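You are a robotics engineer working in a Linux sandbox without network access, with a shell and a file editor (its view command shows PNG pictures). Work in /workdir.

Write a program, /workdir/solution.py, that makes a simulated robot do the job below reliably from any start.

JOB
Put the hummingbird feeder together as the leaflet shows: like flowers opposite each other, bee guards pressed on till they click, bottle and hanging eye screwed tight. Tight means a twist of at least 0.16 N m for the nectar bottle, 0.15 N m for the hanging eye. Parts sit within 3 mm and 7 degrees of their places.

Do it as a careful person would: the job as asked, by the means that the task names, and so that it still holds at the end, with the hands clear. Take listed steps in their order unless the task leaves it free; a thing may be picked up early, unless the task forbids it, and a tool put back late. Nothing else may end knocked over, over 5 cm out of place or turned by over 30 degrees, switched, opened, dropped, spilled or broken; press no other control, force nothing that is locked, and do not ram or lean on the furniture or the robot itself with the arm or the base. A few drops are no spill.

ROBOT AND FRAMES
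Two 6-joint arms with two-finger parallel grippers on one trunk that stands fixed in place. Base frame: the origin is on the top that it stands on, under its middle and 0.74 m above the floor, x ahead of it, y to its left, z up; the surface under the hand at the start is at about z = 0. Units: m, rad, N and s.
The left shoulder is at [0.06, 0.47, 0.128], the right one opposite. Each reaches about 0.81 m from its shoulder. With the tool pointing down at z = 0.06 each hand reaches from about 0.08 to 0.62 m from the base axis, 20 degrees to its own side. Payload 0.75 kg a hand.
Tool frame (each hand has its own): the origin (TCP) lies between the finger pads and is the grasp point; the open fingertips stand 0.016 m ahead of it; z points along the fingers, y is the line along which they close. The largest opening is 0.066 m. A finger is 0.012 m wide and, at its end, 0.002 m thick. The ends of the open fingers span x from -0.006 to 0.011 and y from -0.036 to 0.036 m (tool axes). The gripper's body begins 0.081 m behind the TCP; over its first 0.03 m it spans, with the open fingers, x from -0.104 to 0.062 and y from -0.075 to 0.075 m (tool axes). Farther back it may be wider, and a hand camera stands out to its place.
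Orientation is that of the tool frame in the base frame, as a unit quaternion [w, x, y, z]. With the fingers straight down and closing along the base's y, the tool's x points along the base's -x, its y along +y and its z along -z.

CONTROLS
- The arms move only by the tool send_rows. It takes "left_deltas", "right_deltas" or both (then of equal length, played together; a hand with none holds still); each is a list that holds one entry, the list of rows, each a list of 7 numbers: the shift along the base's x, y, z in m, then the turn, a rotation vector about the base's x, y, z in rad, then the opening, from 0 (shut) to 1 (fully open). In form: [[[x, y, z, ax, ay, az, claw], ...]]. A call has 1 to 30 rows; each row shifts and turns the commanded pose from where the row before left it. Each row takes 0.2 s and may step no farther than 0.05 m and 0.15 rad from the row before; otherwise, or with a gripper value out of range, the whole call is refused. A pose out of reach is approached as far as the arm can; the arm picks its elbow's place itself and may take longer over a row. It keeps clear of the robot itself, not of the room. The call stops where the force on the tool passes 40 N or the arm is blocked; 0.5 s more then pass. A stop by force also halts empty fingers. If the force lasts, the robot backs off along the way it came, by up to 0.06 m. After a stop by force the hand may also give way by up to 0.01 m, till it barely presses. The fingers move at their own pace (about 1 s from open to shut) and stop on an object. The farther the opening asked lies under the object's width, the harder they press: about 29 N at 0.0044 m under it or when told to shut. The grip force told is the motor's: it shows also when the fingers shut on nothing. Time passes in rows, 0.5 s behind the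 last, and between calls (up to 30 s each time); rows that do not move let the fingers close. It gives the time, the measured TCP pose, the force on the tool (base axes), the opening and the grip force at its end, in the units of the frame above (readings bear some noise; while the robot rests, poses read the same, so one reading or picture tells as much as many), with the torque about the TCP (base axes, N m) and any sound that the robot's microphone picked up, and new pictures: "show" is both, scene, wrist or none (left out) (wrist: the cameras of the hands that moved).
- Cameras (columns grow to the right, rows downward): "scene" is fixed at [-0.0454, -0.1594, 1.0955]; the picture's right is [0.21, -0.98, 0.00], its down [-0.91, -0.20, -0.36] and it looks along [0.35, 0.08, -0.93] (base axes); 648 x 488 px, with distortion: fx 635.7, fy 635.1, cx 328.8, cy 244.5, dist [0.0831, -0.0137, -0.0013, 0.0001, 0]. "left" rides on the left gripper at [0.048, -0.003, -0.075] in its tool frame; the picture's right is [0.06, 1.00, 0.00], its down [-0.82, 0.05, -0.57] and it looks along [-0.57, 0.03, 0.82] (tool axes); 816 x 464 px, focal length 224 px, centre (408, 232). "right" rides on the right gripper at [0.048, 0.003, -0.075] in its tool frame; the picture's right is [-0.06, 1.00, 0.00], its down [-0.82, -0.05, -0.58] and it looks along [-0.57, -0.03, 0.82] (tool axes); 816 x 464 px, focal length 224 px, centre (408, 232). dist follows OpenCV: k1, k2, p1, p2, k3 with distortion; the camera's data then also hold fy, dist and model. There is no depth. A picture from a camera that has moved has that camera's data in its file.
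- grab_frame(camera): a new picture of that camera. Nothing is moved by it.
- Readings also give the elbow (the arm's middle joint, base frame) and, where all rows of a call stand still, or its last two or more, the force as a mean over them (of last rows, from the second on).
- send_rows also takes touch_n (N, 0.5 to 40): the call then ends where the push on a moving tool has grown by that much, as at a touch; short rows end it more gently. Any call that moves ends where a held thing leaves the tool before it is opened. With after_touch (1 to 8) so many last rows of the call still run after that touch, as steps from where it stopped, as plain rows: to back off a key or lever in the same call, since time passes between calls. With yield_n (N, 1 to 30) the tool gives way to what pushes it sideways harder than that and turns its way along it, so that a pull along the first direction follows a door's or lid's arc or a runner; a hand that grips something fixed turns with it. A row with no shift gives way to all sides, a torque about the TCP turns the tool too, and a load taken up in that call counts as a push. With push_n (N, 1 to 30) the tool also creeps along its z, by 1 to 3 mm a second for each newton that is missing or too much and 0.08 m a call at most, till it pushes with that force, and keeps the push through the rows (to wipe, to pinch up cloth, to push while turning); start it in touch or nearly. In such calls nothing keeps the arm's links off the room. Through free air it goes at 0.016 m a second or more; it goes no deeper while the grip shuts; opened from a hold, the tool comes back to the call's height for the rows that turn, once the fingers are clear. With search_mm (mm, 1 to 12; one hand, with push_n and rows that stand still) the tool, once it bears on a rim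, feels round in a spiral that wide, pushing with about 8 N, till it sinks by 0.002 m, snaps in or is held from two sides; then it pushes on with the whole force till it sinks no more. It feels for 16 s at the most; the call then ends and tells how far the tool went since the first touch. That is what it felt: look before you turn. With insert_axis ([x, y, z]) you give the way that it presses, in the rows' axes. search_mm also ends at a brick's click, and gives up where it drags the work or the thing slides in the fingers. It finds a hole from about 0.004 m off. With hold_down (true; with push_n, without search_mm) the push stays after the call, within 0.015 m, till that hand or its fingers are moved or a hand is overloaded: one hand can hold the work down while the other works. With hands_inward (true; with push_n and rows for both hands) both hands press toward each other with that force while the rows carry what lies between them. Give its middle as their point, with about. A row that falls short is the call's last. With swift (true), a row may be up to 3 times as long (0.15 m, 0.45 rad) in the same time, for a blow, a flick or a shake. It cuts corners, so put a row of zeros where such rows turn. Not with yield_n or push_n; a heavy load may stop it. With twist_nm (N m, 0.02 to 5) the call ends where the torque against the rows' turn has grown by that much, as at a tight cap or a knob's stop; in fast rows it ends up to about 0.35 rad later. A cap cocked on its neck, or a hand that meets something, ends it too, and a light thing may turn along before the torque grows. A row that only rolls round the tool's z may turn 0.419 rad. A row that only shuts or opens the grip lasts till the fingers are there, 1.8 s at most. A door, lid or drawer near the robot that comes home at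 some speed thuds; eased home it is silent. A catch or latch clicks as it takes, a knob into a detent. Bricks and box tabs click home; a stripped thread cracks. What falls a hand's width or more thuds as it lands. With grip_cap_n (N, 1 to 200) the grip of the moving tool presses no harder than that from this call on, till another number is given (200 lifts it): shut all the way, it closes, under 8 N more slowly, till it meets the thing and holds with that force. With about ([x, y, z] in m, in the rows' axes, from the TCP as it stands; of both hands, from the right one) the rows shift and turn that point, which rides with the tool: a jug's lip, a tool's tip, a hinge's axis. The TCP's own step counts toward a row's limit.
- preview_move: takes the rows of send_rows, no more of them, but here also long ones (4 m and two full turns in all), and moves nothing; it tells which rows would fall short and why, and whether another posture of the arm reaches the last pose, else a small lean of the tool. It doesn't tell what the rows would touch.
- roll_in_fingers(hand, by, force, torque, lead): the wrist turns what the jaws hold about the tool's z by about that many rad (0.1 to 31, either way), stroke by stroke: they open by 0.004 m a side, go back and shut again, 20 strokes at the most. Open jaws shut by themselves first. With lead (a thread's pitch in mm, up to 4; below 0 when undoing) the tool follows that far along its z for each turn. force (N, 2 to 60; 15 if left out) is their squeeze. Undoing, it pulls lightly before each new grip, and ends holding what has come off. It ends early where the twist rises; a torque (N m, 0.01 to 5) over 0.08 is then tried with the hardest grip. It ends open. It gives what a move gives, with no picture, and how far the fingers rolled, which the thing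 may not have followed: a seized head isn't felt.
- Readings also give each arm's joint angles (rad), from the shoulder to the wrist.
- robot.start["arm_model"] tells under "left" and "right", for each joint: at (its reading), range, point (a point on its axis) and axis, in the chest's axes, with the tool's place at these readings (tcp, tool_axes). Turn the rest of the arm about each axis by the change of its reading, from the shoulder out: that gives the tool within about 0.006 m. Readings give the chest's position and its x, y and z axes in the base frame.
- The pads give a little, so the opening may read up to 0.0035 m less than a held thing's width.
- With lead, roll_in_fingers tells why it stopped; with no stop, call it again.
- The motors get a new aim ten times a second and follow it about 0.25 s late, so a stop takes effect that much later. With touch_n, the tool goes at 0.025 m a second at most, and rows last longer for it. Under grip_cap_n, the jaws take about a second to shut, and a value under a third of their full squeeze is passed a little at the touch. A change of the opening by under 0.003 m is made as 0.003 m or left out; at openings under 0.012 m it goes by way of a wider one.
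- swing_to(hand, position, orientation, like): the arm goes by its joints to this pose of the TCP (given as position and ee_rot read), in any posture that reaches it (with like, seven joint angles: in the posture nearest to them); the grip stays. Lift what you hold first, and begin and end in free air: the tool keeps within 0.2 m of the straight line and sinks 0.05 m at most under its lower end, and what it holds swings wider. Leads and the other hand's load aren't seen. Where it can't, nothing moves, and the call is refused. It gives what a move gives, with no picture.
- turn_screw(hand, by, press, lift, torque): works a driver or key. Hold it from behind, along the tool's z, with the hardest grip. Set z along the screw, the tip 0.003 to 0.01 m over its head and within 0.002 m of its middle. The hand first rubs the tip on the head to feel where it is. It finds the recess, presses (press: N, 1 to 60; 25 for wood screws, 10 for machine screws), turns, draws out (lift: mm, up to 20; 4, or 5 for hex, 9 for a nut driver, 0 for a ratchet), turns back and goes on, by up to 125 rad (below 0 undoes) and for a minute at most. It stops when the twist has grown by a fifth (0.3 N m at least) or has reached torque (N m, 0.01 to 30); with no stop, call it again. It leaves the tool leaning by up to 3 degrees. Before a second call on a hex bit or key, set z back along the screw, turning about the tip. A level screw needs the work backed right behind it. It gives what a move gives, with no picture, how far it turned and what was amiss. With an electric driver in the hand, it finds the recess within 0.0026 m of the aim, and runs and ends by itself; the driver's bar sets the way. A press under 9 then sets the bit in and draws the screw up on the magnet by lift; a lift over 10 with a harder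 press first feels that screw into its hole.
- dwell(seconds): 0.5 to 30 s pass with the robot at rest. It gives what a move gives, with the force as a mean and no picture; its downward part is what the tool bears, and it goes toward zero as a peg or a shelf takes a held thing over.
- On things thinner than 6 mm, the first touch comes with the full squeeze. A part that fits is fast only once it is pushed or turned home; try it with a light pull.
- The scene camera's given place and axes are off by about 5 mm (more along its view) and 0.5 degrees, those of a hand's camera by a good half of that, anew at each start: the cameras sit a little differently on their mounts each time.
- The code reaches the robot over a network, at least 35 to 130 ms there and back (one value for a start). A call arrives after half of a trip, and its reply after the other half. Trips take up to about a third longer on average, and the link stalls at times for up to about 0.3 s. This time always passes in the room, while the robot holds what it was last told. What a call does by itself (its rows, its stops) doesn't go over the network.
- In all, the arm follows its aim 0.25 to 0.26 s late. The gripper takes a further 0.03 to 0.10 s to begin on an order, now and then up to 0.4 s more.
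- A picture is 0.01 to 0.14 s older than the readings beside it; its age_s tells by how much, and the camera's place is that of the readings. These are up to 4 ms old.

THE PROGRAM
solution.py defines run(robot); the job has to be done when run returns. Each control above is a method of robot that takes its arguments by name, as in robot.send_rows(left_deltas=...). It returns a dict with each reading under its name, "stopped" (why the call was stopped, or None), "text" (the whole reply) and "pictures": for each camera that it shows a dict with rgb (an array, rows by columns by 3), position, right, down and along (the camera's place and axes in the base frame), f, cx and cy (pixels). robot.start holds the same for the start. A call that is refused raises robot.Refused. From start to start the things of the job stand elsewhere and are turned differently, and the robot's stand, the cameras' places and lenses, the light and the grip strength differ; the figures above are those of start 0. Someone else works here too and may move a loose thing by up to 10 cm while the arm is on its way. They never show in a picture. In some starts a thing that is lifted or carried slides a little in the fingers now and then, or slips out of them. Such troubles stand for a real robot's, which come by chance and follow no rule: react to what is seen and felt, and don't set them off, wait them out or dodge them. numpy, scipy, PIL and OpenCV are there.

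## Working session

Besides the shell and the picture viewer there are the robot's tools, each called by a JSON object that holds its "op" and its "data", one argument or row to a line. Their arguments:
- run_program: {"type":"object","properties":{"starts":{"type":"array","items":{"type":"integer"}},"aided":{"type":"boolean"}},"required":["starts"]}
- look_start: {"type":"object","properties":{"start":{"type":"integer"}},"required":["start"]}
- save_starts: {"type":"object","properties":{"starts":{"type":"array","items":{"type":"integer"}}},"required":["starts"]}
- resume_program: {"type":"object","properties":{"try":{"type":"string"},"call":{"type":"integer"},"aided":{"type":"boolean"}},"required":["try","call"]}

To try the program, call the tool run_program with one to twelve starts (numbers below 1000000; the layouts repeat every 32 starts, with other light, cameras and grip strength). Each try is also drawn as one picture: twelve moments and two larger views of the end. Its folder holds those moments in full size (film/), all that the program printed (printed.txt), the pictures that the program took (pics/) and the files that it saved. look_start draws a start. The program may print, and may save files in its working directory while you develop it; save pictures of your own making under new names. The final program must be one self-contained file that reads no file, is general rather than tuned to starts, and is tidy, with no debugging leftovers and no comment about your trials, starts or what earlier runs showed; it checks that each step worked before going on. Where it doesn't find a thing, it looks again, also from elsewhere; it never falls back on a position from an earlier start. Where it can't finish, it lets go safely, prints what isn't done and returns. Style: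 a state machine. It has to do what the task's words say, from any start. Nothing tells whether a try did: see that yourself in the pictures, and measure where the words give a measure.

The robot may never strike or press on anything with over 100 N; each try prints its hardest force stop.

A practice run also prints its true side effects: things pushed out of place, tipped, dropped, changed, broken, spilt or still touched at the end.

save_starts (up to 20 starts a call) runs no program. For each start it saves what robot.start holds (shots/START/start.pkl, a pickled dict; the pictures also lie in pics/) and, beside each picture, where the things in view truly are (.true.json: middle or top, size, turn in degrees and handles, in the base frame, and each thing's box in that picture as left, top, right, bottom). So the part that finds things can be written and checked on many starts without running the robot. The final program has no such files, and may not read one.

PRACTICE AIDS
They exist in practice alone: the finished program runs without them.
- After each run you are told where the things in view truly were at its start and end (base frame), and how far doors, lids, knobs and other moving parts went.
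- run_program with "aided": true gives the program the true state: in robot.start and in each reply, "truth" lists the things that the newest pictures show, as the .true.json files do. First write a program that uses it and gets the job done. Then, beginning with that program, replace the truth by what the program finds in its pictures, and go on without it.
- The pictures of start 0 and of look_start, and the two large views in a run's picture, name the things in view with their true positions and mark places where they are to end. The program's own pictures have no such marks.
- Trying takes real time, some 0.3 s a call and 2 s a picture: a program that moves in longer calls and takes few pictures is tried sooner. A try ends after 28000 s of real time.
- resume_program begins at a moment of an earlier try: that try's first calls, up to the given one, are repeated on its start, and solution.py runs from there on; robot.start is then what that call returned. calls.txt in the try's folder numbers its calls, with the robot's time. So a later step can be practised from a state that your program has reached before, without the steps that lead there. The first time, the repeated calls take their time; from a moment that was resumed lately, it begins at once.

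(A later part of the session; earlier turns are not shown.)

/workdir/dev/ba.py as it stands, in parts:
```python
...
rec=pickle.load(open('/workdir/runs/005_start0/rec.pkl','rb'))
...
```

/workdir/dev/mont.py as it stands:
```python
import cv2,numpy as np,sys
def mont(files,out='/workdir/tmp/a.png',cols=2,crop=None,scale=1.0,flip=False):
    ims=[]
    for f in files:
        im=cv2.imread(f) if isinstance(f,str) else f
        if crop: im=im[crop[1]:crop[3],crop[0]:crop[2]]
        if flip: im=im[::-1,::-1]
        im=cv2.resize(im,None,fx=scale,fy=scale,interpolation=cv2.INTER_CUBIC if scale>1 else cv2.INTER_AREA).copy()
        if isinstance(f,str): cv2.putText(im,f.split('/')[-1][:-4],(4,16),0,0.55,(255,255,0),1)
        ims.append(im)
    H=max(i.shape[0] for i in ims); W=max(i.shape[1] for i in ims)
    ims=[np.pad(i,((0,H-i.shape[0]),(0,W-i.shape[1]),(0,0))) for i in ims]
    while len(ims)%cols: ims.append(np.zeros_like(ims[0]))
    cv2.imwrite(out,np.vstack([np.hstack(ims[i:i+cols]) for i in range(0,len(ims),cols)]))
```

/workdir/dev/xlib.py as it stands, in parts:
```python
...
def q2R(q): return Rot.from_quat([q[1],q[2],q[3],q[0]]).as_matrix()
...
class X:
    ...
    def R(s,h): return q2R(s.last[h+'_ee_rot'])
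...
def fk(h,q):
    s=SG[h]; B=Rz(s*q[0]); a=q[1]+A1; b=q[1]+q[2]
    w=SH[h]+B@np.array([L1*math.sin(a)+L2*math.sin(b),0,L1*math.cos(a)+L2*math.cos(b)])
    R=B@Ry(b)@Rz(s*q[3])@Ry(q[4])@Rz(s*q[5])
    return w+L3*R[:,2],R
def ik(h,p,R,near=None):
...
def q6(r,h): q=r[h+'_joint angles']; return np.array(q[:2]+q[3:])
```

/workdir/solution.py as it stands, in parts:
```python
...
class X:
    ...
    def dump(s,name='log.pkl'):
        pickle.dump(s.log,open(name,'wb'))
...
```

View /workdir/tmp/a.png

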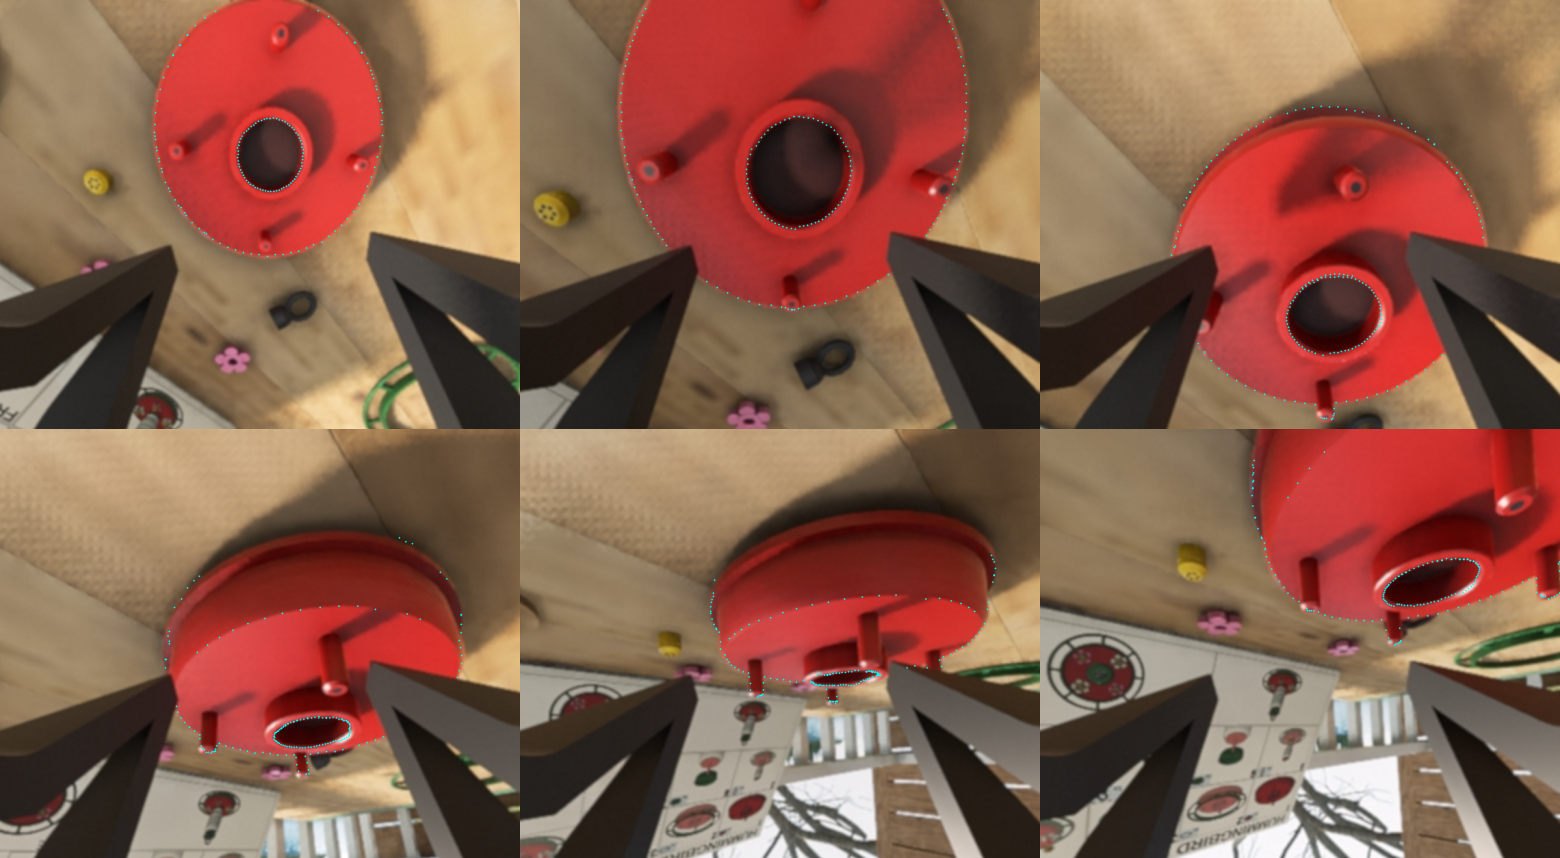

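```bash
cd /workdir/dev; python3 -c "
from ba import *
for e in rec:
    if e['tag'] in ('base','side','part','bottle'): print(e['tag'],[(o['centre'],o['yaw']) for o in e['r']['truth'] if o['name']=='feeder base'],e['r']['right_position'])
"; python3 - <<'E'
import sys; sys.path.insert(0,'/workdir/dev')
from mont import *
mont(['/workdir/runs/005_start0/pics/085_right.png','/workdir/runs/005_start0/pics/098_right.png'],crop=(300,0,620,240),scale=2.6,flip=True)
E
```

```text
base [([0.303, -0.023, 0.028], 95.0)] [0.332, -0.0198, 0.1589]
base [([0.303, -0.023, 0.028], 95.0)] [0.3331, -0.0184, 0.0943]
base [([0.303, -0.023, 0.028], 95.0)] [0.283, -0.0296, 0.0682]
base [([0.303, -0.023, 0.028], 95.0)] [0.3179, 0.0009, 0.1586]
base [([0.303, -0.023, 0.028], 95.0)] [0.3186, 0.0015, 0.087]
base [([0.303, -0.023, 0.028], 95.0)] [0.2926, -0.043, 0.0677]
base [([0.303, -0.023, 0.028], 95.0)] [0.2966, 0.0041, 0.1581]
base [([0.303, -0.023, 0.028], 95.0)] [0.2968, 0.005, 0.0896]
base [([0.303, -0.024, 0.028], 94.0)] [0.3039, -0.0444, 0.0682]
side [([0.302, -0.026, 0.028], 92.0)] [0.2704, -0.0719, 0.0691]
side [([0.302, -0.026, 0.028], 92.0)] [0.2501, -0.1013, 0.072]
side [([0.302, -0.026, 0.028], 92.0)] [0.297, -0.0834, 0.101]
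part [([0.301, -0.02, 0.028], 94.0)] [0.3262, -0.1206, 0.0141]
part [([0.301, -0.019, 0.028], 94.0)] [0.3286, -0.1476, 0.0157]
part [([0.301, -0.019, 0.028], 94.0)] [0.3334, -0.1454, 0.0164]
part [([0.258, 0.043, 0.028], 75.0)] [0.2426, 0.0657, 0.0478]
bottle [([0.254, 0.042, 0.028], 72.0)] [0.0493, -0.0469, 0.1004]
bottle [([0.254, 0.042, 0.028], 72.0)] [0.0551, -0.0626, 0.1093]
```

View /workdir/tmp/a.png

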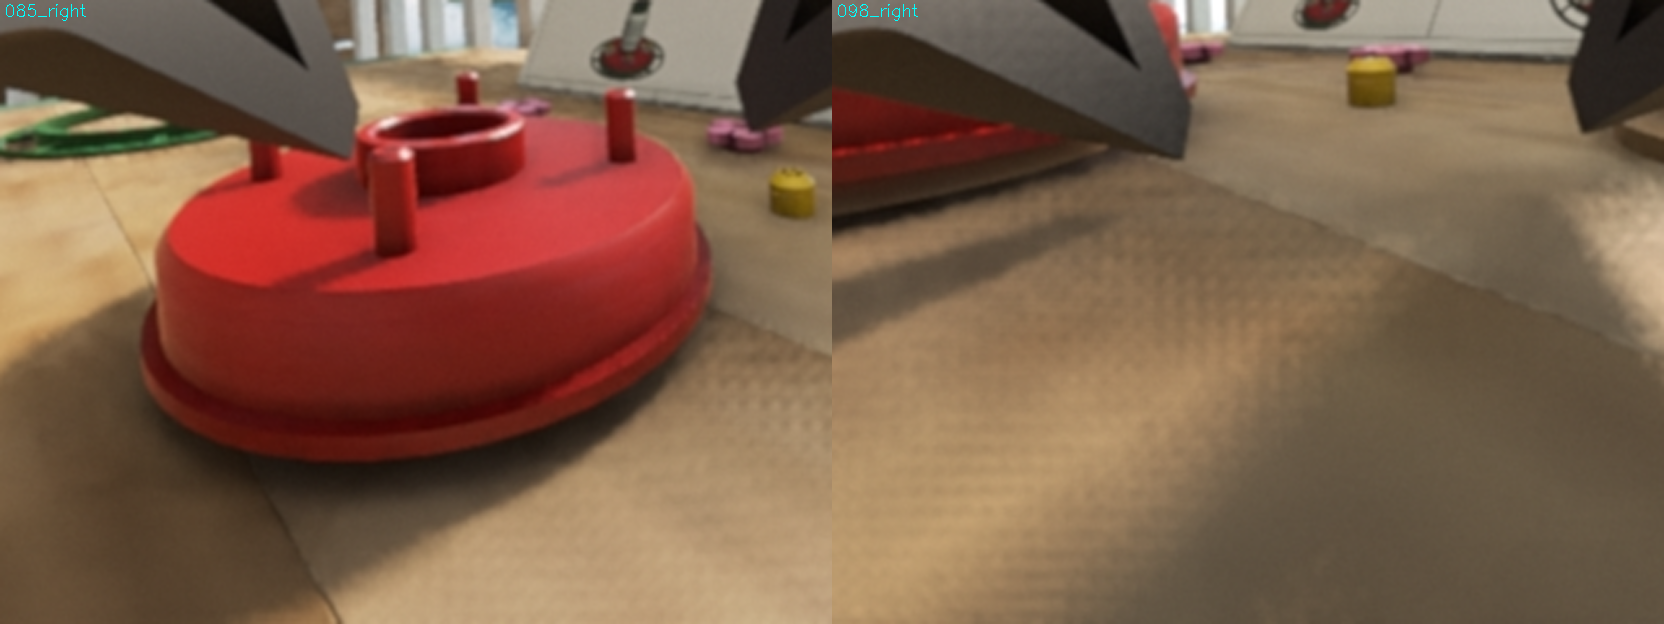

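```bash
cd /workdir/dev; python3 -c "
from ba import *
import re
seen=set()
for e in rec:
    for l in e['r']['text'].split('\n'):
        k=re.sub(r'[-\d.]+','#',l)
        if k not in seen:
            seen.add(k)
            if not re.match(r'(left|right)_',l): print(l[:400])
E=[]
for e in rec:
    h=e['h']; r=e['r']; p,R=fk(h,q6(r,h)); E.append(np.r_[h=='left',(p-r[h+'_position'])*1000,Rot.from_matrix(R@q2R(r[h+'_ee_rot']).T).as_rotvec()*1000])
E=np.array(E)
for k in (0,1): print(E[E[:,0]==k].mean(0),E[E[:,0]==k].std(0))
for s in (0,1,2,3,9,28):
    d=pickle.load(open(f'../shots/{s}/start.pkl','rb'))
    for h in ('left','right'):
        m=d['arm_model'][h]; q=np.array(m['at'])[[0,1,3,4,5,6]]; p,R=fk(h,q); print(s,h,m['point'][1],d['chest position'],((p-np.array(m['tcp'])-[0,0,.128])*1000).round(1),(p-d[h+'_position'])*1000,q.round(2),d[h+'_position'])
print(rec[5]['r'].keys())
"; cat ../runs/005_start0/calls.txt | sed -n '73,78p'
```

```text
t: 2.0
left joints allow a turn about the tool's z of: [3.491, -2.618]
chest position: [-0.0001, 0.0002, 0.1277]
chest axes: [[1.0, 0.0, 0.0], [0.0, 1.0, 0.0], [0.0, 0.0, 1.0]]
right joints allow a turn about the tool's z of: [2.967, -3.142]
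right hand out of reach, approached as far as the arm can: row 1 (row 1: the arm can't take that pose from this posture; short by 0.016 m and 0.105 rad)
right hand out of reach, approached as far as the arm can: row 3 (row 3: joint 4, 6 at its end (1 is at the shoulder); short by 0.022 m and 0.0 rad)
right hand out of reach, approached as far as the arm can: row 1 (row 1: the arm would meet the robot's body; short by 0.005 m and 0.07 rad)
[ 0.     -0.0341 -0.0142  0.1025 -0.4782 -0.214   1.007 ] [0.     0.2519 0.2553 0.3119 1.1405 1.0418 1.2456]
[ 1.      0.1229  0.1604 -0.0359  0.6497  0.6124 -0.648 ] [0.     0.2438 0.2425 0.3923 0.7948 1.2254 0.9854]
0 left [0.06, 0.47, 0.0] [-0.0001, 0.0002, 0.1277] [-0.1  0.  -0. ] [-0.0938 -0.1802 -0.0133] [0.94 0.47 0.92 0.   1.77 0.94] [0.3445, 0.0821, 0.223]
0 right [0.06, -0.47, 0.0] [-0.0001, 0.0002, 0.1277] [-0.1 -0.   0. ] [-0.1099 -0.0269  0.2042] [ 0.67 -0.02  1.53 -0.    1.65  0.67] [0.3339, -0.2522, 0.2493]
1 left [0.06, 0.47, 0.0] [0.0, -0.0, 0.128] [-0.1 -0.  -0. ] [-0.0847 -0.3354 -0.1479] [0.97 0.69 0.55 0.   1.92 0.97] [0.3519, 0.0436, 0.2208]
1 right [0.06, -0.47, 0.0] [0.0, -0.0, 0.128] [-0.  -0.1  0. ] [-0.0174 -0.1568  0.0065] [ 0.66 -0.06  1.46  0.    1.75  0.66] [0.3237, -0.2642, 0.2835]
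2 left [0.06, 0.47, 0.0] [0.0, 0.0001, 0.1281] [-0.1  0.   0. ] [-0.2838 -0.1661  0.2009] [ 0.   -0.05  1.43 -0.    1.77  0.  ] [0.3971, 0.4699, 0.2876]
2 right [0.06, -0.47, 0.0] [0.0, 0.0001, 0.1281] [-0.1  0.   0. ] [-0.0714 -0.0927 -0.0542] [ 0.66 -0.08  1.44 -0.    1.79  0.65] [0.3194, -0.2706, 0.2938]
3 left [0.06, 0.47, 0.0] [0.0, 0.0001, 0.1281] [-0.1 -0.  -0. ] [ 0.1477 -0.0321  0.0858] [-0.   -0.07  1.73  0.    1.49 -0.  ] [0.3956, 0.4707, 0.2041]
3 right [0.06, -0.47, 0.0] [0.0, 0.0001, 0.1281] [-0.1 -0.   0. ] [-0.2022 -0.3272  0.1235] [ 0.22 -0.3   1.58  0.    1.87  0.22] [0.308, -0.414, 0.3194]
9 left [0.06, 0.47, 0.0] [-0.0001, 0.0, 0.1282] [-0.  0. -0.] [ 0.1537  0.0453 -0.0371] [-0.   -0.07  1.73  0.    1.49 -0.  ] [0.3959, 0.4703, 0.205]
9 right [0.06, -0.47, 0.0] [-0.0001, 0.0, 0.1282] [ 0. -0.  0.] [-0.1986 -0.1409  0.0386] [ 0.44 -0.36  1.6  -0.    1.9   0.44] [0.2717, -0.3703, 0.326]
28 left [0.06, 0.47, 0.0] [0.0001, 0.0, 0.1282] [-0.1  0.   0. ] [0.4167 0.0235 0.0373] [-0.   -0.07  1.59 -0.    1.64 -0.  ] [0.3957, 0.4705, 0.2474]
28 right [0.06, -0.47, 0.0] [0.0001, 0.0, 0.1282] [-0.1 -0.   0. ] [-0.2621 -0.2256  0.1415] [-0.02 -0.17  1.68 -0.    1.64 -0.02] [0.3644, -0.4775, 0.252]
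dict_keys(['stopped', 'text', 't', 'left_position', 'left_ee_rot', 'left_wrist_force', 'left_ft_torque', 'left_gripper_width', 'left_grip_force', 'left_joint angles', 'left_elbow', 'right_position', 'right_ee_rot', 'right_wrist_force', 'right_ft_torque', 'right_gripper_width', 'right_grip_force', 'right_joint angles', 'right_elbow', "right joints allow a turn about the tool's z of", 'chest position', 'chest axes', 'truth', 'pictures'])
73 73.6 s send_rows
74 75.0 s send_rows
75 75.8 s send_rows
76 77.3 s send_rows
77 78.7 s send_rows
78 79.7 s send_rows
```

```bash
cd /workdir/dev; python3 -c "
from ba import *
def jac(h,q):
    p,R=fk(h,q); J=[]
    for j in range(6):
        d=np.zeros(6); d[j]=1e-6; p2,R2=fk(h,q+d); J.append(np.r_[p2-p,Rot.from_matrix(R2@R.T).as_rotvec()]/1e-6)
    return np.array(J)
A=[];Tq=[]
for e in rec[1:71]:
    h=e['h']; r=e['r']; q=q6(r,h); tau=jac(h,q)@np.r_[r[h+'_wrist_force'],r[h+'_ft_torque']]
    A.append((q-ik(h,e['cp'],e['cR']))*1000); Tq.append(tau)
A=np.array(A);Tq=np.array(Tq)
for j in range(6):
    c=np.polyfit(A[:61,j],Tq[:61,j],1); print(j,c,np.corrcoef(A[:61,j],Tq[:61,j])[0,1],Tq[:,j].min(),Tq[:,j].max())
for i in list(range(6,20))+list(range(38,70)): print(A[i,[0,1,2,4]].round(0),Tq[i,[0,1,2,4]].round(2))
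" | sed 's/  */ /g'
```

```text
0 [0.0912 0.417 ] 0.7043561086301035 -0.8399251107864047 0.7523703091734945
1 [-0.0371 0.4676] -0.3221009179699891 -3.4677051124043077 3.4336658082148115
2 [ 0.4362 -3.9042] 0.8942806991543298 -5.705566447164888 6.749019116256924
3 [-0.0266 0.2151] -0.03844890860813919 -0.42153551187134863 0.33037477248364594
4 [-0.259 -0.2025] -0.5052285530438005 -4.064868952876009 5.2901059573171265
5 [0.0056 0.0323] 0.6143002938809389 -0.06423322135091569 0.0635136640393135
[ -0. -11. 13. 2.] [0.66 1.12 5.27 3.19]
[ -2. -10. 13. 3.] [0.56 1.48 5.22 2.98]
[ -2. -10. 13. 3.] [0.45 1.58 5.48 3.15]
[-5. -4. 7. 5.] [-0.14 0.78 3.52 2.03]
[-9. -1. -1. 7.] [-0.46 -1.01 -0.91 -0.06]
[-8. 3. -3. 7.] [-0.31 -1.58 -3.07 -1.3 ]
[-7. 7. -6. 9.] [-0.43 -1.67 -3.51 -1.67]
[-10. 11. 1. 1.] [-0.12 -1.48 -4.1 -2.11]
[-10. 15. 1. 1.] [-0.33 -1.04 -4.02 -2.35]
[-8. 22. 2. 1.] [-0.37 -0.35 -4.71 -3.14]
[-9. 25. 5. 2.] [-0.31 -0.64 -5.2 -3.32]
[-9. 27. -1. 3.] [-0.31 -0.34 -5.22 -3.45]
[-9. 25. 0. 4.] [-0.2 0.09 -4.72 -3.3 ]
[-6. 25. 1. 3.] [-0.66 -0.62 -5.46 -3.45]
[-2. 26. 0. 3.] [ 0.22 -0.75 -5.39 -3.36]
[-2. 25. 1. 3.] [-0.04 -0.22 -4.93 -3.27]
[-7. -2. 21. -6.] [-0.3 2.23 4.14 1.73]
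[-5. -1. 21. -7.] [-0.12 2.08 4.05 1.73]
[-5. 1. 22. -9.] [0.28 2.21 3.87 1.55]
[-5. 3. 20. -8.] [-0.01 2.27 3.89 1.53]
[-5. 4. 20. -9.] [-0.36 2.8 4.28 1.57]
[-5. 6. 19. -6.] [-0.09 2.37 3.69 1.34]
[-5. 9. 19. -8.] [-0.49 2.15 3.32 1.19]
[-5. 11. 15. -6.] [-0.84 2.45 3.3 1.01]
[-5. 14. 15. -5.] [-0.45 2.52 3.1 0.83]
[-5. 13. 10. 2.] [ 0.07 1.26 0.44 -0.12]
[-5. 11. 5. 3.] [-0.08 -0.14 -1.64 -0.92]
[-5. 8. 2. 2.] [ 0.06 -1.07 -3.86 -2.11]
[-5. 7. 1. 3.] [-0.35 -1.57 -3.93 -1.92]
[-5. 5. 3. 0.] [ 0.3 -1.8 -4.02 -1.88]
[-5. 4. 0. 3.] [-0.32 -1.74 -3.47 -1.48]
[-5. 1. 5. -1.] [-0.06 -1.69 -3.35 -1.42]
[-5. -3. 4. 0.] [-0.02 -2.14 -3.47 -1.28]
[-5. -6. 3. 2.] [ 0.02 -1.88 -2.81 -0.91]
[-5. -8. 1. 2.] [-0.22 -2.06 -2.58 -0.69]
[ -5. -11. 4. 2.] [-0.1 -1.76 -2.04 -0.42]
[-5. -2. 18. -6.] [-0.12 1.9 4.35 2.06]
[ -1. -17. 34. -17.] [-0.1 3.03 6.48 4.76]
[ -3. -12. 9. -5.] [-0.13 -2.85 -2.45 -0.59]
[-3. 30. 7. -7.] [-0. -0.81 -5.71 -4.05]
[ -3. -17. 36. -21.] [0.43 3.43 6.75 5.29]
[ -3. -3. 14. -10.] [ 0.13 -3.47 -3.91 -1.71]
[-8. 32. 3. -1.] [-0.37 -0.48 -5.56 -3.99]
[-7. 2. 1. 8.] [0.36 3.05 6.58 5.13]
[-7. 5. -9. 14.] [-0.68 -2.79 -2.99 -1.15]
[-1. 36. -4. 14.] [ 0.51 -0.38 -5.52 -4.06]
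```

```bash
cd /workdir; mkdir -p src; cat > src/10_geometry.py <<'E'
import math

import cv2
import numpy as np
from scipy.spatial.transform import Rotation

UP = np.array([0.0, 0.0, 1.0])


# ---------------------------------------------------------------- geometry

def turn(vector):
    return cv2.Rodrigues(np.asarray(vector, float))[0]


def turn_of(matrix):
    return Rotation.from_matrix(matrix).as_rotvec()


def about_y(angle):
    c, s = math.cos(angle), math.sin(angle)
    return np.array([[c, 0.0, s], [0.0, 1.0, 0.0], [-s, 0.0, c]])


def about_z(angle):
    c, s = math.cos(angle), math.sin(angle)
    return np.array([[c, -s, 0.0], [s, c, 0.0], [0.0, 0.0, 1.0]])


def frame(position=(0, 0, 0), axes=None):
    result = np.eye(4)
    result[:3, 3] = position
    if axes is not None:
        result[:3, :3] = axes
    return result


def inverse(pose):
    return frame(-pose[:3, :3].T @ pose[:3, 3], pose[:3, :3].T)


def carry(pose, points):
    return np.asarray(points) @ pose[:3, :3].T + pose[:3, 3]


def shifted(pose, shift):
    return frame(pose[:3, 3] + shift, pose[:3, :3])


def norm(vector):
    return float(np.linalg.norm(vector))


def unit(vector):
    return np.asarray(vector, float) / max(norm(vector), 1e-12)


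def wrap(angle, period=2 * math.pi):
    return (angle + period / 2) % period - period / 2


def heading(vector):
    return math.atan2(vector[1], vector[0])


def angle_between(a, b):
    return math.atan2(norm(np.cross(a, b)), float(np.dot(a, b)))


def bend(a, b):
    """The smallest turn that takes direction a to direction b."""
    return turn(unit(np.cross(a, b)) * angle_between(a, b))


def hand_axes(yaw, pitch=0.0):
    """Fingers down, camera looking along the heading yaw; pitch points the fingers that way too."""
    return about_z(yaw) @ about_y(math.pi - pitch)
E
cat > src/40_arm.py <<'E'


# -------------------------------------------------------------------- arms

UPPER_ARM, UPPER_BEND = math.hypot(0.05955, 0.3), math.atan2(0.05955, 0.3)
FOREARM, WRIST_TO_TCP = 0.3, 0.1997
FULL_OPENING = 0.066


class Trouble(Exception):
    """A step did not come out as it should."""


class Arm:
    """One arm: kinematics, the commanded joints, and moves that allow for the joints' friction."""

    def __init__(self, link, side):
        self.link, self.side = link, side
        model = link.reply["arm_model"][side]
        self.sense = math.copysign(1.0, model["axis"][0][2])
        self.shoulder = np.array(model["point"][1]) + link.reply["chest position"]
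        self.limits = np.delete(np.array(model["range"]), 2, axis=0)
        self.aim = self.joints
        self.opening = FULL_OPENING
        self.lead = np.array([[-3, -22, -20, -8, -6, -4], [3, 14, 4, 8, 6, 4]]) / 1000

    def reading(self, name):
        return np.array(self.link.reply[f"{self.side}_{name}"])

    @property
    def pose(self):
        w, x, y, z = self.reading("ee_rot")
        return frame(self.reading("position"), Rotation.from_quat([x, y, z, w]).as_matrix())

    @property
    def joints(self):
        rough = np.delete(self.reading("joint angles"), 2)
        fine = self.joints_for(self.pose, rough)
        return fine if fine is not None and np.abs(fine - rough).max() < 0.02 else rough

    @property
    def width(self):
        return float(self.reading("gripper_width"))

    def pose_at(self, q):
        upper, fore = q[1] + UPPER_BEND, q[1] + q[2]
        waist = about_z(self.sense * q[0])
        wrist = self.shoulder + waist @ [UPPER_ARM * math.sin(upper) + FOREARM * math.sin(fore), 0,
                                         UPPER_ARM * math.cos(upper) + FOREARM * math.cos(fore)]
        axes = waist @ about_y(fore) @ about_z(self.sense * q[3]) @ about_y(q[4]) @ about_z(self.sense * q[5])
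        return frame(wrist + WRIST_TO_TCP * axes[:, 2], axes)

    def joints_for(self, pose, near=None):
        """The joints for a pose, limits aside; the wrist is bent the way that it is in near."""
        wrist = pose[:3, 3] - WRIST_TO_TCP * pose[:3, 2] - self.shoulder
        span = norm(wrist)
        if not 0.05 < span < UPPER_ARM + FOREARM - 0.001:
            return None
        waist, slope = heading(wrist), math.atan2(norm(wrist[:2]), wrist[2])
        upper = slope - math.acos((UPPER_ARM ** 2 + span ** 2 - FOREARM ** 2) / (2 * UPPER_ARM * span))
        fore = slope + math.acos((FOREARM ** 2 + span ** 2 - UPPER_ARM ** 2) / (2 * FOREARM * span))
        rest = (about_z(waist) @ about_y(fore)).T @ pose[:3, :3]
        way = -1 if near is not None and near[4] < 0 else 1
        return np.array([self.sense * waist, upper - UPPER_BEND, fore - upper + UPPER_BEND,
                         self.sense * math.atan2(way * rest[1, 2], way * rest[0, 2]),
                         way * math.acos(min(1.0, max(-1.0, rest[2, 2]))),
                         self.sense * math.atan2(way * rest[2, 1], -way * rest[2, 0])])

    def ease(self, pose):
        """How far (rad) a pose is from the joints' ends and from a straight elbow or wrist."""
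        q = self.joints_for(pose)
        if q is None:
            return -1.0
        return min((q - self.limits[:, 0]).min(), (self.limits[:, 1] - q).min(),
                   q[2] - 0.4, q[4] - 0.2, 2.85 - q[2])

    def solve(self, pose):
        q = self.joints_for(pose)
        if q is None or (q < self.limits[:, 0]).any() or (q > self.limits[:, 1]).any():
            raise Trouble(f"the {self.side} arm cannot reach {pose[:3, 3].round(3)}")
        return q

    def row(self, start, end):
        a, b = self.pose_at(start), self.pose_at(end)
        return [*map(float, b[:3, 3] - a[:3, 3]), *map(float, turn_of(b[:3, :3] @ a[:3, :3].T)),
                self.opening / FULL_OPENING]

    def send(self, aims, **options):
        """Plays the commanded joints in order; gives why it stopped, or None."""
        for first in range(0, len(aims), 30):
            part, before = aims[first:first + 30], self.joints
            rows = [self.row(a, b) for a, b in zip([self.aim] + part, part)]
            reply = self.link.call("send_rows", **{f"{self.side}_deltas": [rows]}, **options)
            stopped = reply["stopped"] or ("out of reach" if "out of reach" in reply["text"] else None)
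            if stopped:
                self.aim = self.joints
                return stopped
            self.aim = part[-1]
            if not options:
                self.learn_lead(self.joints - before)
        return None

    def learn_lead(self, moved):
        lead = np.clip(self.aim - self.joints, -0.05, 0.05)
        for j in np.flatnonzero(np.abs(moved) > 0.003):
            self.lead[int(moved[j] > 0), j] += 0.6 * (lead[j] - self.lead[int(moved[j] > 0), j])

    def leading(self, goal, share=1.0):
        """The commanded joints that bring the real ones to the goal against their friction."""
        now = self.joints
        way = np.sign(goal - now)
        middle, half = self.lead.mean(axis=0), np.maximum(self.lead[1] - self.lead[0], 0) / 2
        lead = way * np.maximum(way * middle + share * half, way * np.clip(self.aim - now, -0.06, 0.06))
        return np.where(np.abs(goal - now) > 0.0006, goal + lead, self.aim)

    def steps(self, start, end, step):
        for count in range(1, 200):
            path = [start + (end - start) * k / count for k in range(count + 1)]
            rows = [self.row(a, b) for a, b in zip(path, path[1:])]
            if (np.abs(end - start).max() / count < 0.14
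                    and all(norm(r[:3]) <= step and norm(r[3:6]) <= 0.14 for r in rows)):
                return path[1:]

    def travel(self, *poses, step=0.04):
        """Goes through free air, by the joints, through the poses."""
        goals = [self.solve(pose) for pose in poses]
        if len(goals) == 1:
            goals = [self.leading(goals[0], 0.7)]
        aims = [self.aim]
        for goal in goals:
            aims += self.steps(aims[-1], goal, step)
        stopped = self.send(aims[1:])
        if stopped:
            raise Trouble(f"the {self.side} arm was stopped on its way: {stopped}")

    def settle(self, pose, within=0.0005, tries=6):
        """Creeps up to a pose nearby."""
        goal = self.solve(pose)
        for _ in range(tries):
            now = self.pose
            if norm(now[:3, 3] - pose[:3, 3]) < within and norm(turn_of(now[:3, :3] @ pose[:3, :3].T)) < 20 * within:
                break
            stopped = self.send(self.steps(self.aim, self.leading(goal, 0.7), 0.02))
            if stopped:
                raise Trouble(f"the {self.side} arm was stopped: {stopped}")

    def grip(self, opening, rows=1, **options):
        self.opening = min(max(opening, 0.0), FULL_OPENING)
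        return self.send([self.aim] * rows, **options)


class Link:
    """Keeps the robot's newest readings."""

    def __init__(self, robot):
        self.robot, self.reply = robot, dict(robot.start)

    def call(self, name, **arguments):
        try:
            reply = getattr(self.robot, name)(**arguments)
        except self.robot.Refused as refusal:
            raise Trouble(f"{name} was refused: {refusal}") from refusal
        self.reply.update(reply)
        return reply
E
cat > dev/e3.py <<'E'

import pickle
np.set_printoptions(precision=4, suppress=True, linewidth=200)
def run(robot):
    link=Link(robot); A={s:Arm(link,s) for s in ('left','right')}; rec=[]
    T=lambda n:[o for o in robot.start['truth'] if o['name']==n]
    def shot(a,tag):
        r=link.call('grab_frame',camera=a.side)
        rec.append(dict(tag=tag,h=a.side,r=dict(link.reply),aim=a.aim.copy()))
    def at(a,P,tag,within=0.0007):
        if a.ease(P)<0.02: print('skip',tag); return
        a.travel(P); n=link.reply['t']; e0=norm(a.pose[:3,3]-P[:3,3]); a.settle(P,within); 
        print(tag,round(e0*1000,1),round(norm(a.pose[:3,3]-P[:3,3])*1000,1),round(link.reply['t']-n,1),end='; '); shot(a,tag)
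    park=lambda a:frame([0.25,-a.sense*0.42,0.25],hand_axes(0))
    for a in A.values(): a.travel(park(a))
    B=np.array(T('feeder base')[0]['centre']); B[2]=0
    rng=np.random.default_rng(1)
    for a in A.values():
        az=heading(B-a.shoulder); n=0
        a.travel(frame(B*0.6+a.shoulder*[.4,.4,0]+[0,0,.2],hand_axes(az)))
        while n<16:
            yaw=az+rng.uniform(-2.8,2.8); lean=rng.uniform(-1,1,2)*(0.6 if n%2 else 0.0); R=turn([*lean,0])@hand_axes(yaw)
            p=B+[0,0,0.04]-R[:,2]*rng.uniform(0.08,0.14)+about_z(yaw)@[rng.uniform(0,0.06),rng.uniform(-.04,.04),0]
            P=frame(p,R)
            if p[2]<0.115 or a.ease(P)<0.05 or carry(P,[[-.11,y,-.12] for y in(-.07,.07)])[:,0].max()>0.52 or carry(P,[[-.11,y,z] for y in(-.07,.07) for z in (-.1,-.2)])[:,0].min()<0.07: continue
            a.travel(shifted(a.pose,[0,0,0.03]) if a.ease(shifted(a.pose,[0,0,0.03]))>0 else a.pose,P)
            at(a,P,'base'); n+=1
        print(a.lead*1000)
        a.travel(shifted(a.pose,[0,0,0.03]) if a.ease(shifted(a.pose,[0,0,0.03]))>0 else a.pose,park(a))
    pickle.dump(rec,open('rec.pkl','wb'))
E
cat src/10* src/40* dev/e3.py > solution.py
```

```text
(no output)
```

{"op": "run_program", "data": {
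  "starts": [4,7,27],
  "aided": true
}}

```text
start 4: the program ran to its end; ended at 309 s after 264 calls; force stops 0; side effects: none; picture: runs/006_start4/film.png
truly, at the start (base frame, m): feeder base middle [0.228, -0.002, 0.028], turned 73.0 degrees; perch ring middle [0.238, 0.302, 0.006], turned 68.0 degrees; white flower middle [0.196, -0.173, 0.006], turned -153.0 degrees; pink flower middle [0.62, -0.304, 0.006], turned -9.0 degrees; white flower middle [0.376, -0.049, 0.006], turned -47.0 degrees; pink flower middle [0.403, 0.108, 0.006], turned 132.0 degrees; ant moat middle [0.356, -0.301, 0.009], turned -92.0 degrees; bee guard middle [0.351, -0.121, 0.007], turned -126.0 degrees; bee guard middle [0.436, -0.11, 0.007], turned 51.0 degrees; bee guard middle [0.238, -0.355, 0.007], turned -25.0 degrees; bee guard middle [0.341, -0.36, 0.007], turned 44.0 degrees; nectar bottle middle [0.095, -0.215, 0.029], turned 86.0 degrees; hanging eye middle [0.286, -0.195, 0.008], turned -51.0 degrees; bottle holder middle [0.435, -0.19, 0.009], turned -90.0 degrees
truly, at the end (base frame, m): feeder base middle [0.228, -0.002, 0.028], turned 73.0 degrees; perch ring middle [0.238, 0.302, 0.006], turned 68.0 degrees; white flower middle [0.196, -0.173, 0.006], turned -153.0 degrees; pink flower middle [0.62, -0.304, 0.006], turned -9.0 degrees; white flower middle [0.376, -0.049, 0.006], turned -47.0 degrees; pink flower middle [0.403, 0.108, 0.006], turned 132.0 degrees; ant moat middle [0.356, -0.301, 0.009], turned -92.0 degrees; bee guard middle [0.351, -0.121, 0.007], turned -126.0 degrees; bee guard middle [0.436, -0.11, 0.007], turned 51.0 degrees; bee guard middle [0.238, -0.355, 0.007], turned -25.0 degrees; bee guard middle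 [0.341, -0.36, 0.007], turned 44.0 degrees; nectar bottle middle [0.095, -0.215, 0.029], turned 86.0 degrees; hanging eye middle [0.286, -0.195, 0.008], turned -51.0 degrees; bottle holder middle [0.435, -0.19, 0.009], turned -90.0 degrees
base 2.6 1.7 5.3; base 0.3 0.3 0.0; base 1.1 4.3 4.8; base 2.7 2.4 5.0; base 0.7 1.7 5.0; base 1.2 0.8 4.9; base 0.7 0.5 0.8; base 0.6 0.6 0.0; base 1.9 0.5 5.0; base 1.2 2.2 5.0; base 5.6 0.4 4.1; base 2.5 0.7 4.8; base 2.3 1.8 4.9; base 1.4 2.6 4.8; base 1.1 3.8 4.8; base 1.6 0.8 5.6; [[ -2.1767 -41.8918  -0.3174   2.1422 -34.4201  -1.5823]
 [ -1.4443  -5.0899  19.7285   2.3076 -14.542    1.3135]]
base 3.7 0.8 4.8; base 1.1 0.7 0.8; base 4.4 1.3 4.9; base 3.1 1.2 4.8; base 1.0 2.8 4.9; base 2.0 0.7 2.6; base 0.9 0.2 0.8; base 1.2 1.3 4.9; base 1.7 1.2 4.9; base 0.7 0.7 3.4; base 2.5 1.9 4.9; base 0.8 0.7 4.9; base 2.5 2.2 4.9; base 1.9 1.3 4.9; base 1.2 0.8 4.8; base 1.8 0.3 3.5; [[ -9.2112 -23.9242   4.545    7.7234 -20.1507  -5.6207]
 [ -2.5979  -2.543    4.5416  10.9526 -16.0101   0.4168]]

start 7: the program ran to its end; ended at 263 s after 250 calls; force stops 0; side effects: none; picture: runs/006_start7/film.png
truly, at the start (base frame, m): feeder base middle [0.187, -0.019, 0.028], turned 73.0 degrees; perch ring middle [0.194, 0.284, 0.006], turned 74.0 degrees; white flower middle [0.283, -0.158, 0.006], turned -127.0 degrees; pink flower middle [0.269, -0.241, 0.006], turned -83.0 degrees; white flower middle [0.394, -0.029, 0.006], turned -22.0 degrees; pink flower middle [0.431, -0.317, 0.006], turned 166.0 degrees; ant moat middle [0.42, -0.46, 0.009], turned 129.0 degrees; bee guard middle [0.303, -0.498, 0.007], turned -87.0 degrees; bee guard middle [0.212, -0.352, 0.007], turned -72.0 degrees; bee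 guard middle [0.267, -0.359, 0.007], turned -130.0 degrees; nectar bottle middle [0.039, -0.219, 0.029], turned -170.0 degrees; hanging eye middle [0.409, 0.095, 0.008], turned 9.0 degrees; bottle holder middle [0.385, -0.24, 0.009], turned -90.0 degrees
truly, at the end (base frame, m): feeder base middle [0.187, -0.019, 0.028], turned 73.0 degrees; perch ring middle [0.194, 0.284, 0.006], turned 74.0 degrees; white flower middle [0.283, -0.158, 0.006], turned -127.0 degrees; pink flower middle [0.269, -0.241, 0.006], turned -83.0 degrees; white flower middle [0.394, -0.029, 0.006], turned -22.0 degrees; pink flower middle [0.431, -0.317, 0.006], turned 166.0 degrees; ant moat middle [0.42, -0.46, 0.009], turned 129.0 degrees; bee guard middle [0.303, -0.498, 0.007], turned -87.0 degrees; bee guard middle [0.212, -0.352, 0.007], turned -72.0 degrees; bee guard middle [0.267, -0.359, 0.007], turned -130.0 degrees; bee guard middle [0.044, -0.129, 0.007], turned -106.0 degrees; nectar bottle middle [0.039, -0.219, 0.029], turned -170.0 degrees; hanging eye middle [0.409, 0.095, 0.008], turned 9.0 degrees; bottle holder middle [0.385, -0.24, 0.009], turned -90.0 degrees
base 1.7 0.9 5.1; base 1.0 1.0 4.5; base 4.6 0.5 1.5; base 1.0 1.4 4.5; base 0.9 0.7 4.6; base 1.4 0.8 4.9; base 1.1 1.3 4.5; base 1.1 0.6 4.0; base 1.1 1.6 4.5; base 2.3 0.6 0.7; base 0.6 0.6 0.0; base 1.3 2.7 4.7; base 0.7 0.7 0.0; base 1.2 0.4 2.5; base 2.6 0.5 4.9; base 1.4 1.2 4.7; [[  0.2572 -29.8954   7.8483  -0.6713 -26.4625   4.0979]
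 [  2.2847  -1.668   10.1367  -2.5319 -20.2471   6.1076]]
base 1.6 1.9 4.6; base 3.4 0.2 3.0; base 1.2 0.9 4.8; base 2.1 0.3 4.0; base 1.9 2.2 4.8; base 0.9 1.6 4.6; base 0.7 0.7 0.0; base 1.1 0.5 2.4; base 0.7 0.7 0.0; base 2.5 0.7 2.3; base 4.6 0.7 5.0; base 0.7 1.5 4.6; base 1.1 2.1 4.7; base 4.2 0.6 3.2; base 1.7 2.0 4.9; base 1.4 0.5 4.7; [[-10.206  -28.9065 -12.6806  16.2573 -26.0694 -17.9049]
 [ -6.7744   3.6602   8.668   10.4805 -12.1859 -20.2844]]

start 27: the program ran to its end; ended at 272 s after 246 calls; force stops 0; side effects: none; picture: runs/006_start27/film.png
truly, at the start (base frame, m): feeder base middle [0.208, -0.082, 0.028], turned 160.0 degrees; perch ring middle [0.237, 0.299, 0.006], turned -19.0 degrees; white flower middle [0.119, -0.289, 0.006], turned -14.0 degrees; pink flower middle [0.215, -0.248, 0.006], turned 56.0 degrees; white flower middle [0.243, -0.379, 0.006], turned 35.0 degrees; pink flower middle [0.357, 0.055, 0.006], turned 64.0 degrees; ant moat middle [0.473, -0.277, 0.009], turned 88.0 degrees; bee guard middle [0.357, -0.329, 0.007], turned 25.0 degrees; bee guard middle [0.426, -0.046, 0.007], turned -156.0 degrees; bee guard middle [0.301, -0.35, 0.007], turned -127.0 degrees; bee guard middle [0.325, -0.237, 0.007], turned 53.0 degrees; nectar bottle middle [0.464, -0.089, 0.029], turned 64.0 degrees; hanging eye middle [0.439, 0.056, 0.008], turned -71.0 degrees; bottle holder middle [0.435, -0.19, 0.009], turned -90.0 degrees
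truly, at the end (base frame, m): feeder base middle [0.208, -0.082, 0.028], turned 160.0 degrees; perch ring middle [0.237, 0.299, 0.006], turned -19.0 degrees; white flower middle [0.119, -0.289, 0.006], turned -14.0 degrees; pink flower middle [0.215, -0.248, 0.006], turned 56.0 degrees; white flower middle [0.243, -0.379, 0.006], turned 35.0 degrees; pink flower middle [0.357, 0.055, 0.006], turned 64.0 degrees; ant moat middle [0.473, -0.277, 0.009], turned 88.0 degrees; bee guard middle [0.357, -0.329, 0.007], turned 25.0 degrees; bee guard middle [0.301, -0.35, 0.007], turned -127.0 degrees; bee guard middle [0.325, -0.237, 0.007], turned 53.0 degrees; nectar bottle middle [0.464, -0.089, 0.029], turned 64.0 degrees; hanging eye middle [0.439, 0.056, 0.008], turned -71.0 degrees; bottle holder middle [0.435, -0.19, 0.009], turned -90.0 degrees
base 3.1 2.8 4.9; base 3.3 1.1 5.1; base 1.9 1.2 5.1; base 2.1 2.4 5.0; base 1.9 1.7 5.1; base 2.1 0.6 1.6; base 10.3 0.6 3.2; base 2.3 0.8 4.8; base 6.1 1.0 5.0; base 1.4 0.7 4.9; base 8.4 1.6 5.3; base 6.4 1.5 4.8; base 1.0 0.3 0.8; base 2.3 3.0 5.1; base 0.5 0.5 0.0; base 1.5 2.2 5.0; [[ -9.343  -37.0278 -17.2455  10.5752  -6.0426 -10.9538]
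 [ -5.4833   6.07    -2.9959  10.9924   4.3887 -11.3662]]
base 0.6 0.6 0.0; base 0.9 0.7 0.8; base 1.3 0.4 4.0; base 0.8 0.6 2.4; base 2.4 0.5 4.8; base 1.0 1.4 4.8; base 0.7 0.7 0.0; base 1.2 0.7 4.8; base 0.9 1.5 5.0; base 0.5 0.5 0.0; base 0.9 1.0 4.9; base 1.0 1.4 4.9; base 1.6 0.6 0.8; base 1.4 1.4 4.8; base 0.9 1.2 4.7; base 1.8 0.6 4.1; [[-15.9648 -22.4443  -7.0417  12.5153 -41.0165 -20.0741]
 [ -8.1319   6.2827  15.137   13.2951 -14.6852 -21.0381]]
```

```bash
cd /workdir/runs; ls
```

```text
002_start1
004_start0
005_start0
006_start27
006_start4
006_start7
```

```bash
cd /workdir; cat > dev/e4.py <<'E'

import pickle
np.set_printoptions(precision=4, suppress=True, linewidth=200)
def run(robot):
    link=Link(robot); A={s:Arm(link,s) for s in ('left','right')}; rec=[]
    a=A['right']
    A['left'].travel(frame([0.25,0.42,0.25],hand_axes(0)))
    P=frame([0.25,-0.05,0.1],hand_axes(1.0)); a.travel(shifted(P,[0,0,0.05]))
    x,y,z,w=Rotation.from_matrix(P[:3,:3]).as_quat()
    r=link.call('swing_to',hand='right',position=list(P[:3,3]),orientation=[w,x,y,z]); a.aim=a.solve(P)
    out=[r['text'][-200:],str((a.joints-a.aim)*1000)]
    for j in range(6):
        q0=a.aim.copy(); s='j%d: '%j
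        for v in [0,0,5,10,15,20,25,30,32,34,36,36,36,34,32,28,24,20,15,10,5,0,-5,-10,-15,-20,-25,-30,-32,-34,-36,-36,-36,-30,-20,-10,0]:
            q=q0.copy(); q[j]+=v/1000; a.send([q]); 
            rec.append((j,q,a.joints,link.reply['t'])); s+='%d>%.0f '%(v,(a.joints-q0)[j]*1000)
        out.append(s)
    open('out.txt','w').write('\n'.join(out))
    pickle.dump(rec,open('rec.pkl','wb'))
E
cat src/10* src/40* dev/e4.py > solution.py
```

```text
(no output)
```

{"op": "run_program", "data": {
  "starts": [4]
}}

```text
start 4: the program ran to its end; ended at 187 s after 225 calls; force stops 0; side effects: none; picture: runs/007_start4/film.png
truly, at the start (base frame, m): feeder base middle [0.228, -0.002, 0.028], turned 73.0 degrees; perch ring middle [0.238, 0.302, 0.006], turned 68.0 degrees; white flower middle [0.196, -0.173, 0.006], turned -153.0 degrees; pink flower middle [0.62, -0.304, 0.006], turned -9.0 degrees; white flower middle [0.376, -0.049, 0.006], turned -47.0 degrees; pink flower middle [0.403, 0.108, 0.006], turned 132.0 degrees; ant moat middle [0.356, -0.301, 0.009], turned -92.0 degrees; bee guard middle [0.351, -0.121, 0.007], turned -126.0 degrees; bee guard middle [0.436, -0.11, 0.007], turned 51.0 degrees; bee guard middle [0.238, -0.355, 0.007], turned -25.0 degrees; bee guard middle [0.341, -0.36, 0.007], turned 44.0 degrees; nectar bottle middle [0.095, -0.215, 0.029], turned 86.0 degrees; hanging eye middle [0.286, -0.195, 0.008], turned -51.0 degrees; bottle holder middle [0.435, -0.19, 0.009], turned -90.0 degrees
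truly, at the end (base frame, m): feeder base middle [0.228, -0.002, 0.028], turned 73.0 degrees; perch ring middle [0.238, 0.302, 0.006], turned 68.0 degrees; pink flower middle [0.62, -0.304, 0.006], turned -9.0 degrees; white flower middle [0.376, -0.049, 0.006], turned -47.0 degrees; pink flower middle [0.403, 0.108, 0.006], turned 132.0 degrees; ant moat middle [0.356, -0.301, 0.009], turned -92.0 degrees; bee guard middle [0.351, -0.121, 0.007], turned -126.0 degrees; bee guard middle [0.436, -0.11, 0.007], turned 51.0 degrees; bee guard middle [0.238, -0.355, 0.007], turned -25.0 degrees; bee guard middle [0.341, -0.36, 0.007], turned 44.0 degrees; nectar bottle middle [0.095, -0.215, 0.029], turned 86.0 degrees; hanging eye middle [0.286, -0.195, 0.008], turned -51.0 degrees; bottle holder middle [0.435, -0.19, 0.009], turned -90.0 degrees; leaflet middle [0.619, 0.0, 0.133], turned -90.0 degrees
```

```bash
cd /workdir/runs; cat 007*/out.txt; python3 -c "
import pickle,numpy as np
np.set_printoptions(precision=0,suppress=True,linewidth=200)
r=pickle.load(open('007_start4/rec.pkl','rb'))
print()
for j,q,m,t in r[37:74:2]+r[74:111:2]: print(j,(m-q)*1000)"
```

```text
right_joint angles: [1.148, 0.405, 0.0, 1.438, 0.0, 1.304, 0.148]
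right_elbow: [0.131, -0.312, 0.38]
chest position: [0.0, -0.0, 0.1278]
chest axes: [[1.0, 0.0, 0.0], [0.0, 1.0, 0.0], [0.0, 0.0, 1.0]]
[ 3.4091  4.0658 -4.7574  0.8589  5.0858  4.3267]
j0: 0>3 0>3 5>3 10>6 15>10 20>15 25>21 30>25 32>27 34>31 36>32 36>33 36>33 34>33 32>34 28>32 24>29 20>24 15>19 10>13 5>10 0>5 -5>-2 -10>-7 -15>-12 -20>-17 -25>-21 -30>-25 -32>-29 -34>-29 -36>-33 -36>-33 -36>-33 -30>-33 -20>-22 -10>-13 0>-3 
j1: 0>10 0>10 5>12 10>11 15>19 20>21 25>25 30>37 32>37 34>39 36>41 36>41 36>42 34>42 32>42 28>42 24>43 20>43 15>42 10>43 5>41 0>41 -5>34 -10>33 -15>29 -20>28 -25>16 -30>15 -32>11 -34>8 -36>8 -36>8 -36>7 -30>6 -20>6 -10>7 0>7 
j2: 0>5 0>4 5>5 10>7 15>15 20>18 25>26 30>30 32>31 34>30 36>38 36>38 36>38 34>38 32>38 28>37 24>35 20>34 15>27 10>23 5>19 0>10 -5>9 -10>2 -15>-9 -20>-8 -25>-14 -30>-19 -32>-23 -34>-22 -36>-23 -36>-24 -36>-25 -30>-25 -20>-21 -10>-15 0>0 
j3: 0>1 0>1 5>5 10>6 15>13 20>17 25>21 30>27 32>27 34>30 36>30 36>30 36>30 34>30 32>30 28>30 24>31 20>22 15>16 10>15 5>6 0>6 -5>-3 -10>-3 -15>-9 -20>-18 -25>-18 -30>-25 -32>-25 -34>-25 -36>-34 -36>-34 -36>-35 -30>-28 -20>-22 -10>-15 0>-8 
j4: 0>4 0>3 5>3 10>2 15>12 20>12 25>24 30>25 32>28 34>28 36>28 36>27 36>27 34>29 32>27 28>28 24>28 20>29 15>19 10>7 5>3 0>3 -5>-5 -10>-5 -15>-12 -20>-12 -25>-26 -30>-26 -32>-25 -34>-37 -36>-37 -36>-35 -36>-36 -30>-37 -20>-22 -10>-21 0>-9 
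j5: 0>1 0>-0 5>1 10>5 15>11 20>11 25>16 30>22 32>23 34>29 36>32 36>33 36>33 34>33 32>33 28>29 24>29 20>27 15>19 10>12 5>10 0>6 -5>2 -10>-9 -15>-9 -20>-14 -25>-18 -30>-21 -32>-21 -34>-28 -36>-27 -36>-27 -36>-27 -30>-27 -20>-21 -10>-14 0>-6 
1 [-2. 10.  9.  1. -5.  3.]
1 [-2.  7.  7.  1. -5.  3.]
1 [-2.  4. 10.  1. -4.  1.]
1 [-2. -0.  8.  1. -1.  0.]
1 [-1.  5.  8. -1.  1.  2.]
1 [-1.  5.  6.  1. -0.  1.]
1 [-1.  6.  6.  1. -0.  2.]
1 [-1. 10.  6.  1. -1.  2.]
1 [-1. 19.  3.  0.  3.  2.]
1 [-1. 27.  6.  1. -0.  2.]
1 [-0. 36.  5.  1. -2.  5.]
1 [-1. 39.  6.  1. -3.  2.]
1 [-1. 44.  6.  3. -2.  4.]
1 [-1. 41.  5.  2. -2.  5.]
1 [-0. 43.  4.  0.  2.  2.]
1 [-1. 44.  4.  1.  2. -1.]
1 [-0. 43.  5. -0.  1.  1.]
1 [ 0. 26.  5. -3. -2.  2.]
1 [-0.  7.  5. -0.  1.  1.]
2 [-0.  7.  5. -0.  1.  1.]
2 [ 1.  7.  0. -2. -1.  2.]
2 [ 1.  8. -0. -2. -1.  2.]
2 [ 1.  8.  1. -2. -0.  3.]
2 [ 1.  8. -1. -3.  0.  3.]
2 [ 2.  9.  2. -2. -0.  3.]
2 [ 1. 10.  2. -1.  0.  2.]
2 [ 1. 10.  6. -1.  0.  2.]
2 [ 1. 11. 11.  2.  1.  4.]
2 [ 1. 11. 12.  2.  1.  2.]
2 [ 1. 10. 14.  3. -2.  1.]
2 [ 1. 12. 14.  1.  1.  2.]
2 [ 1. 13.  6.  2.  4.  1.]
2 [ 1. 12. 11.  2.  1.  1.]
2 [ 1. 13.  9.  1.  2.  2.]
2 [ 1. 12. 13.  0. -2.  2.]
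2 [ 1. 13. 11.  0. -1.  3.]
2 [ 1. 13. -1.  1. -1.  3.]
2 [ 2. 14.  0. -0. -1.  3.]
```

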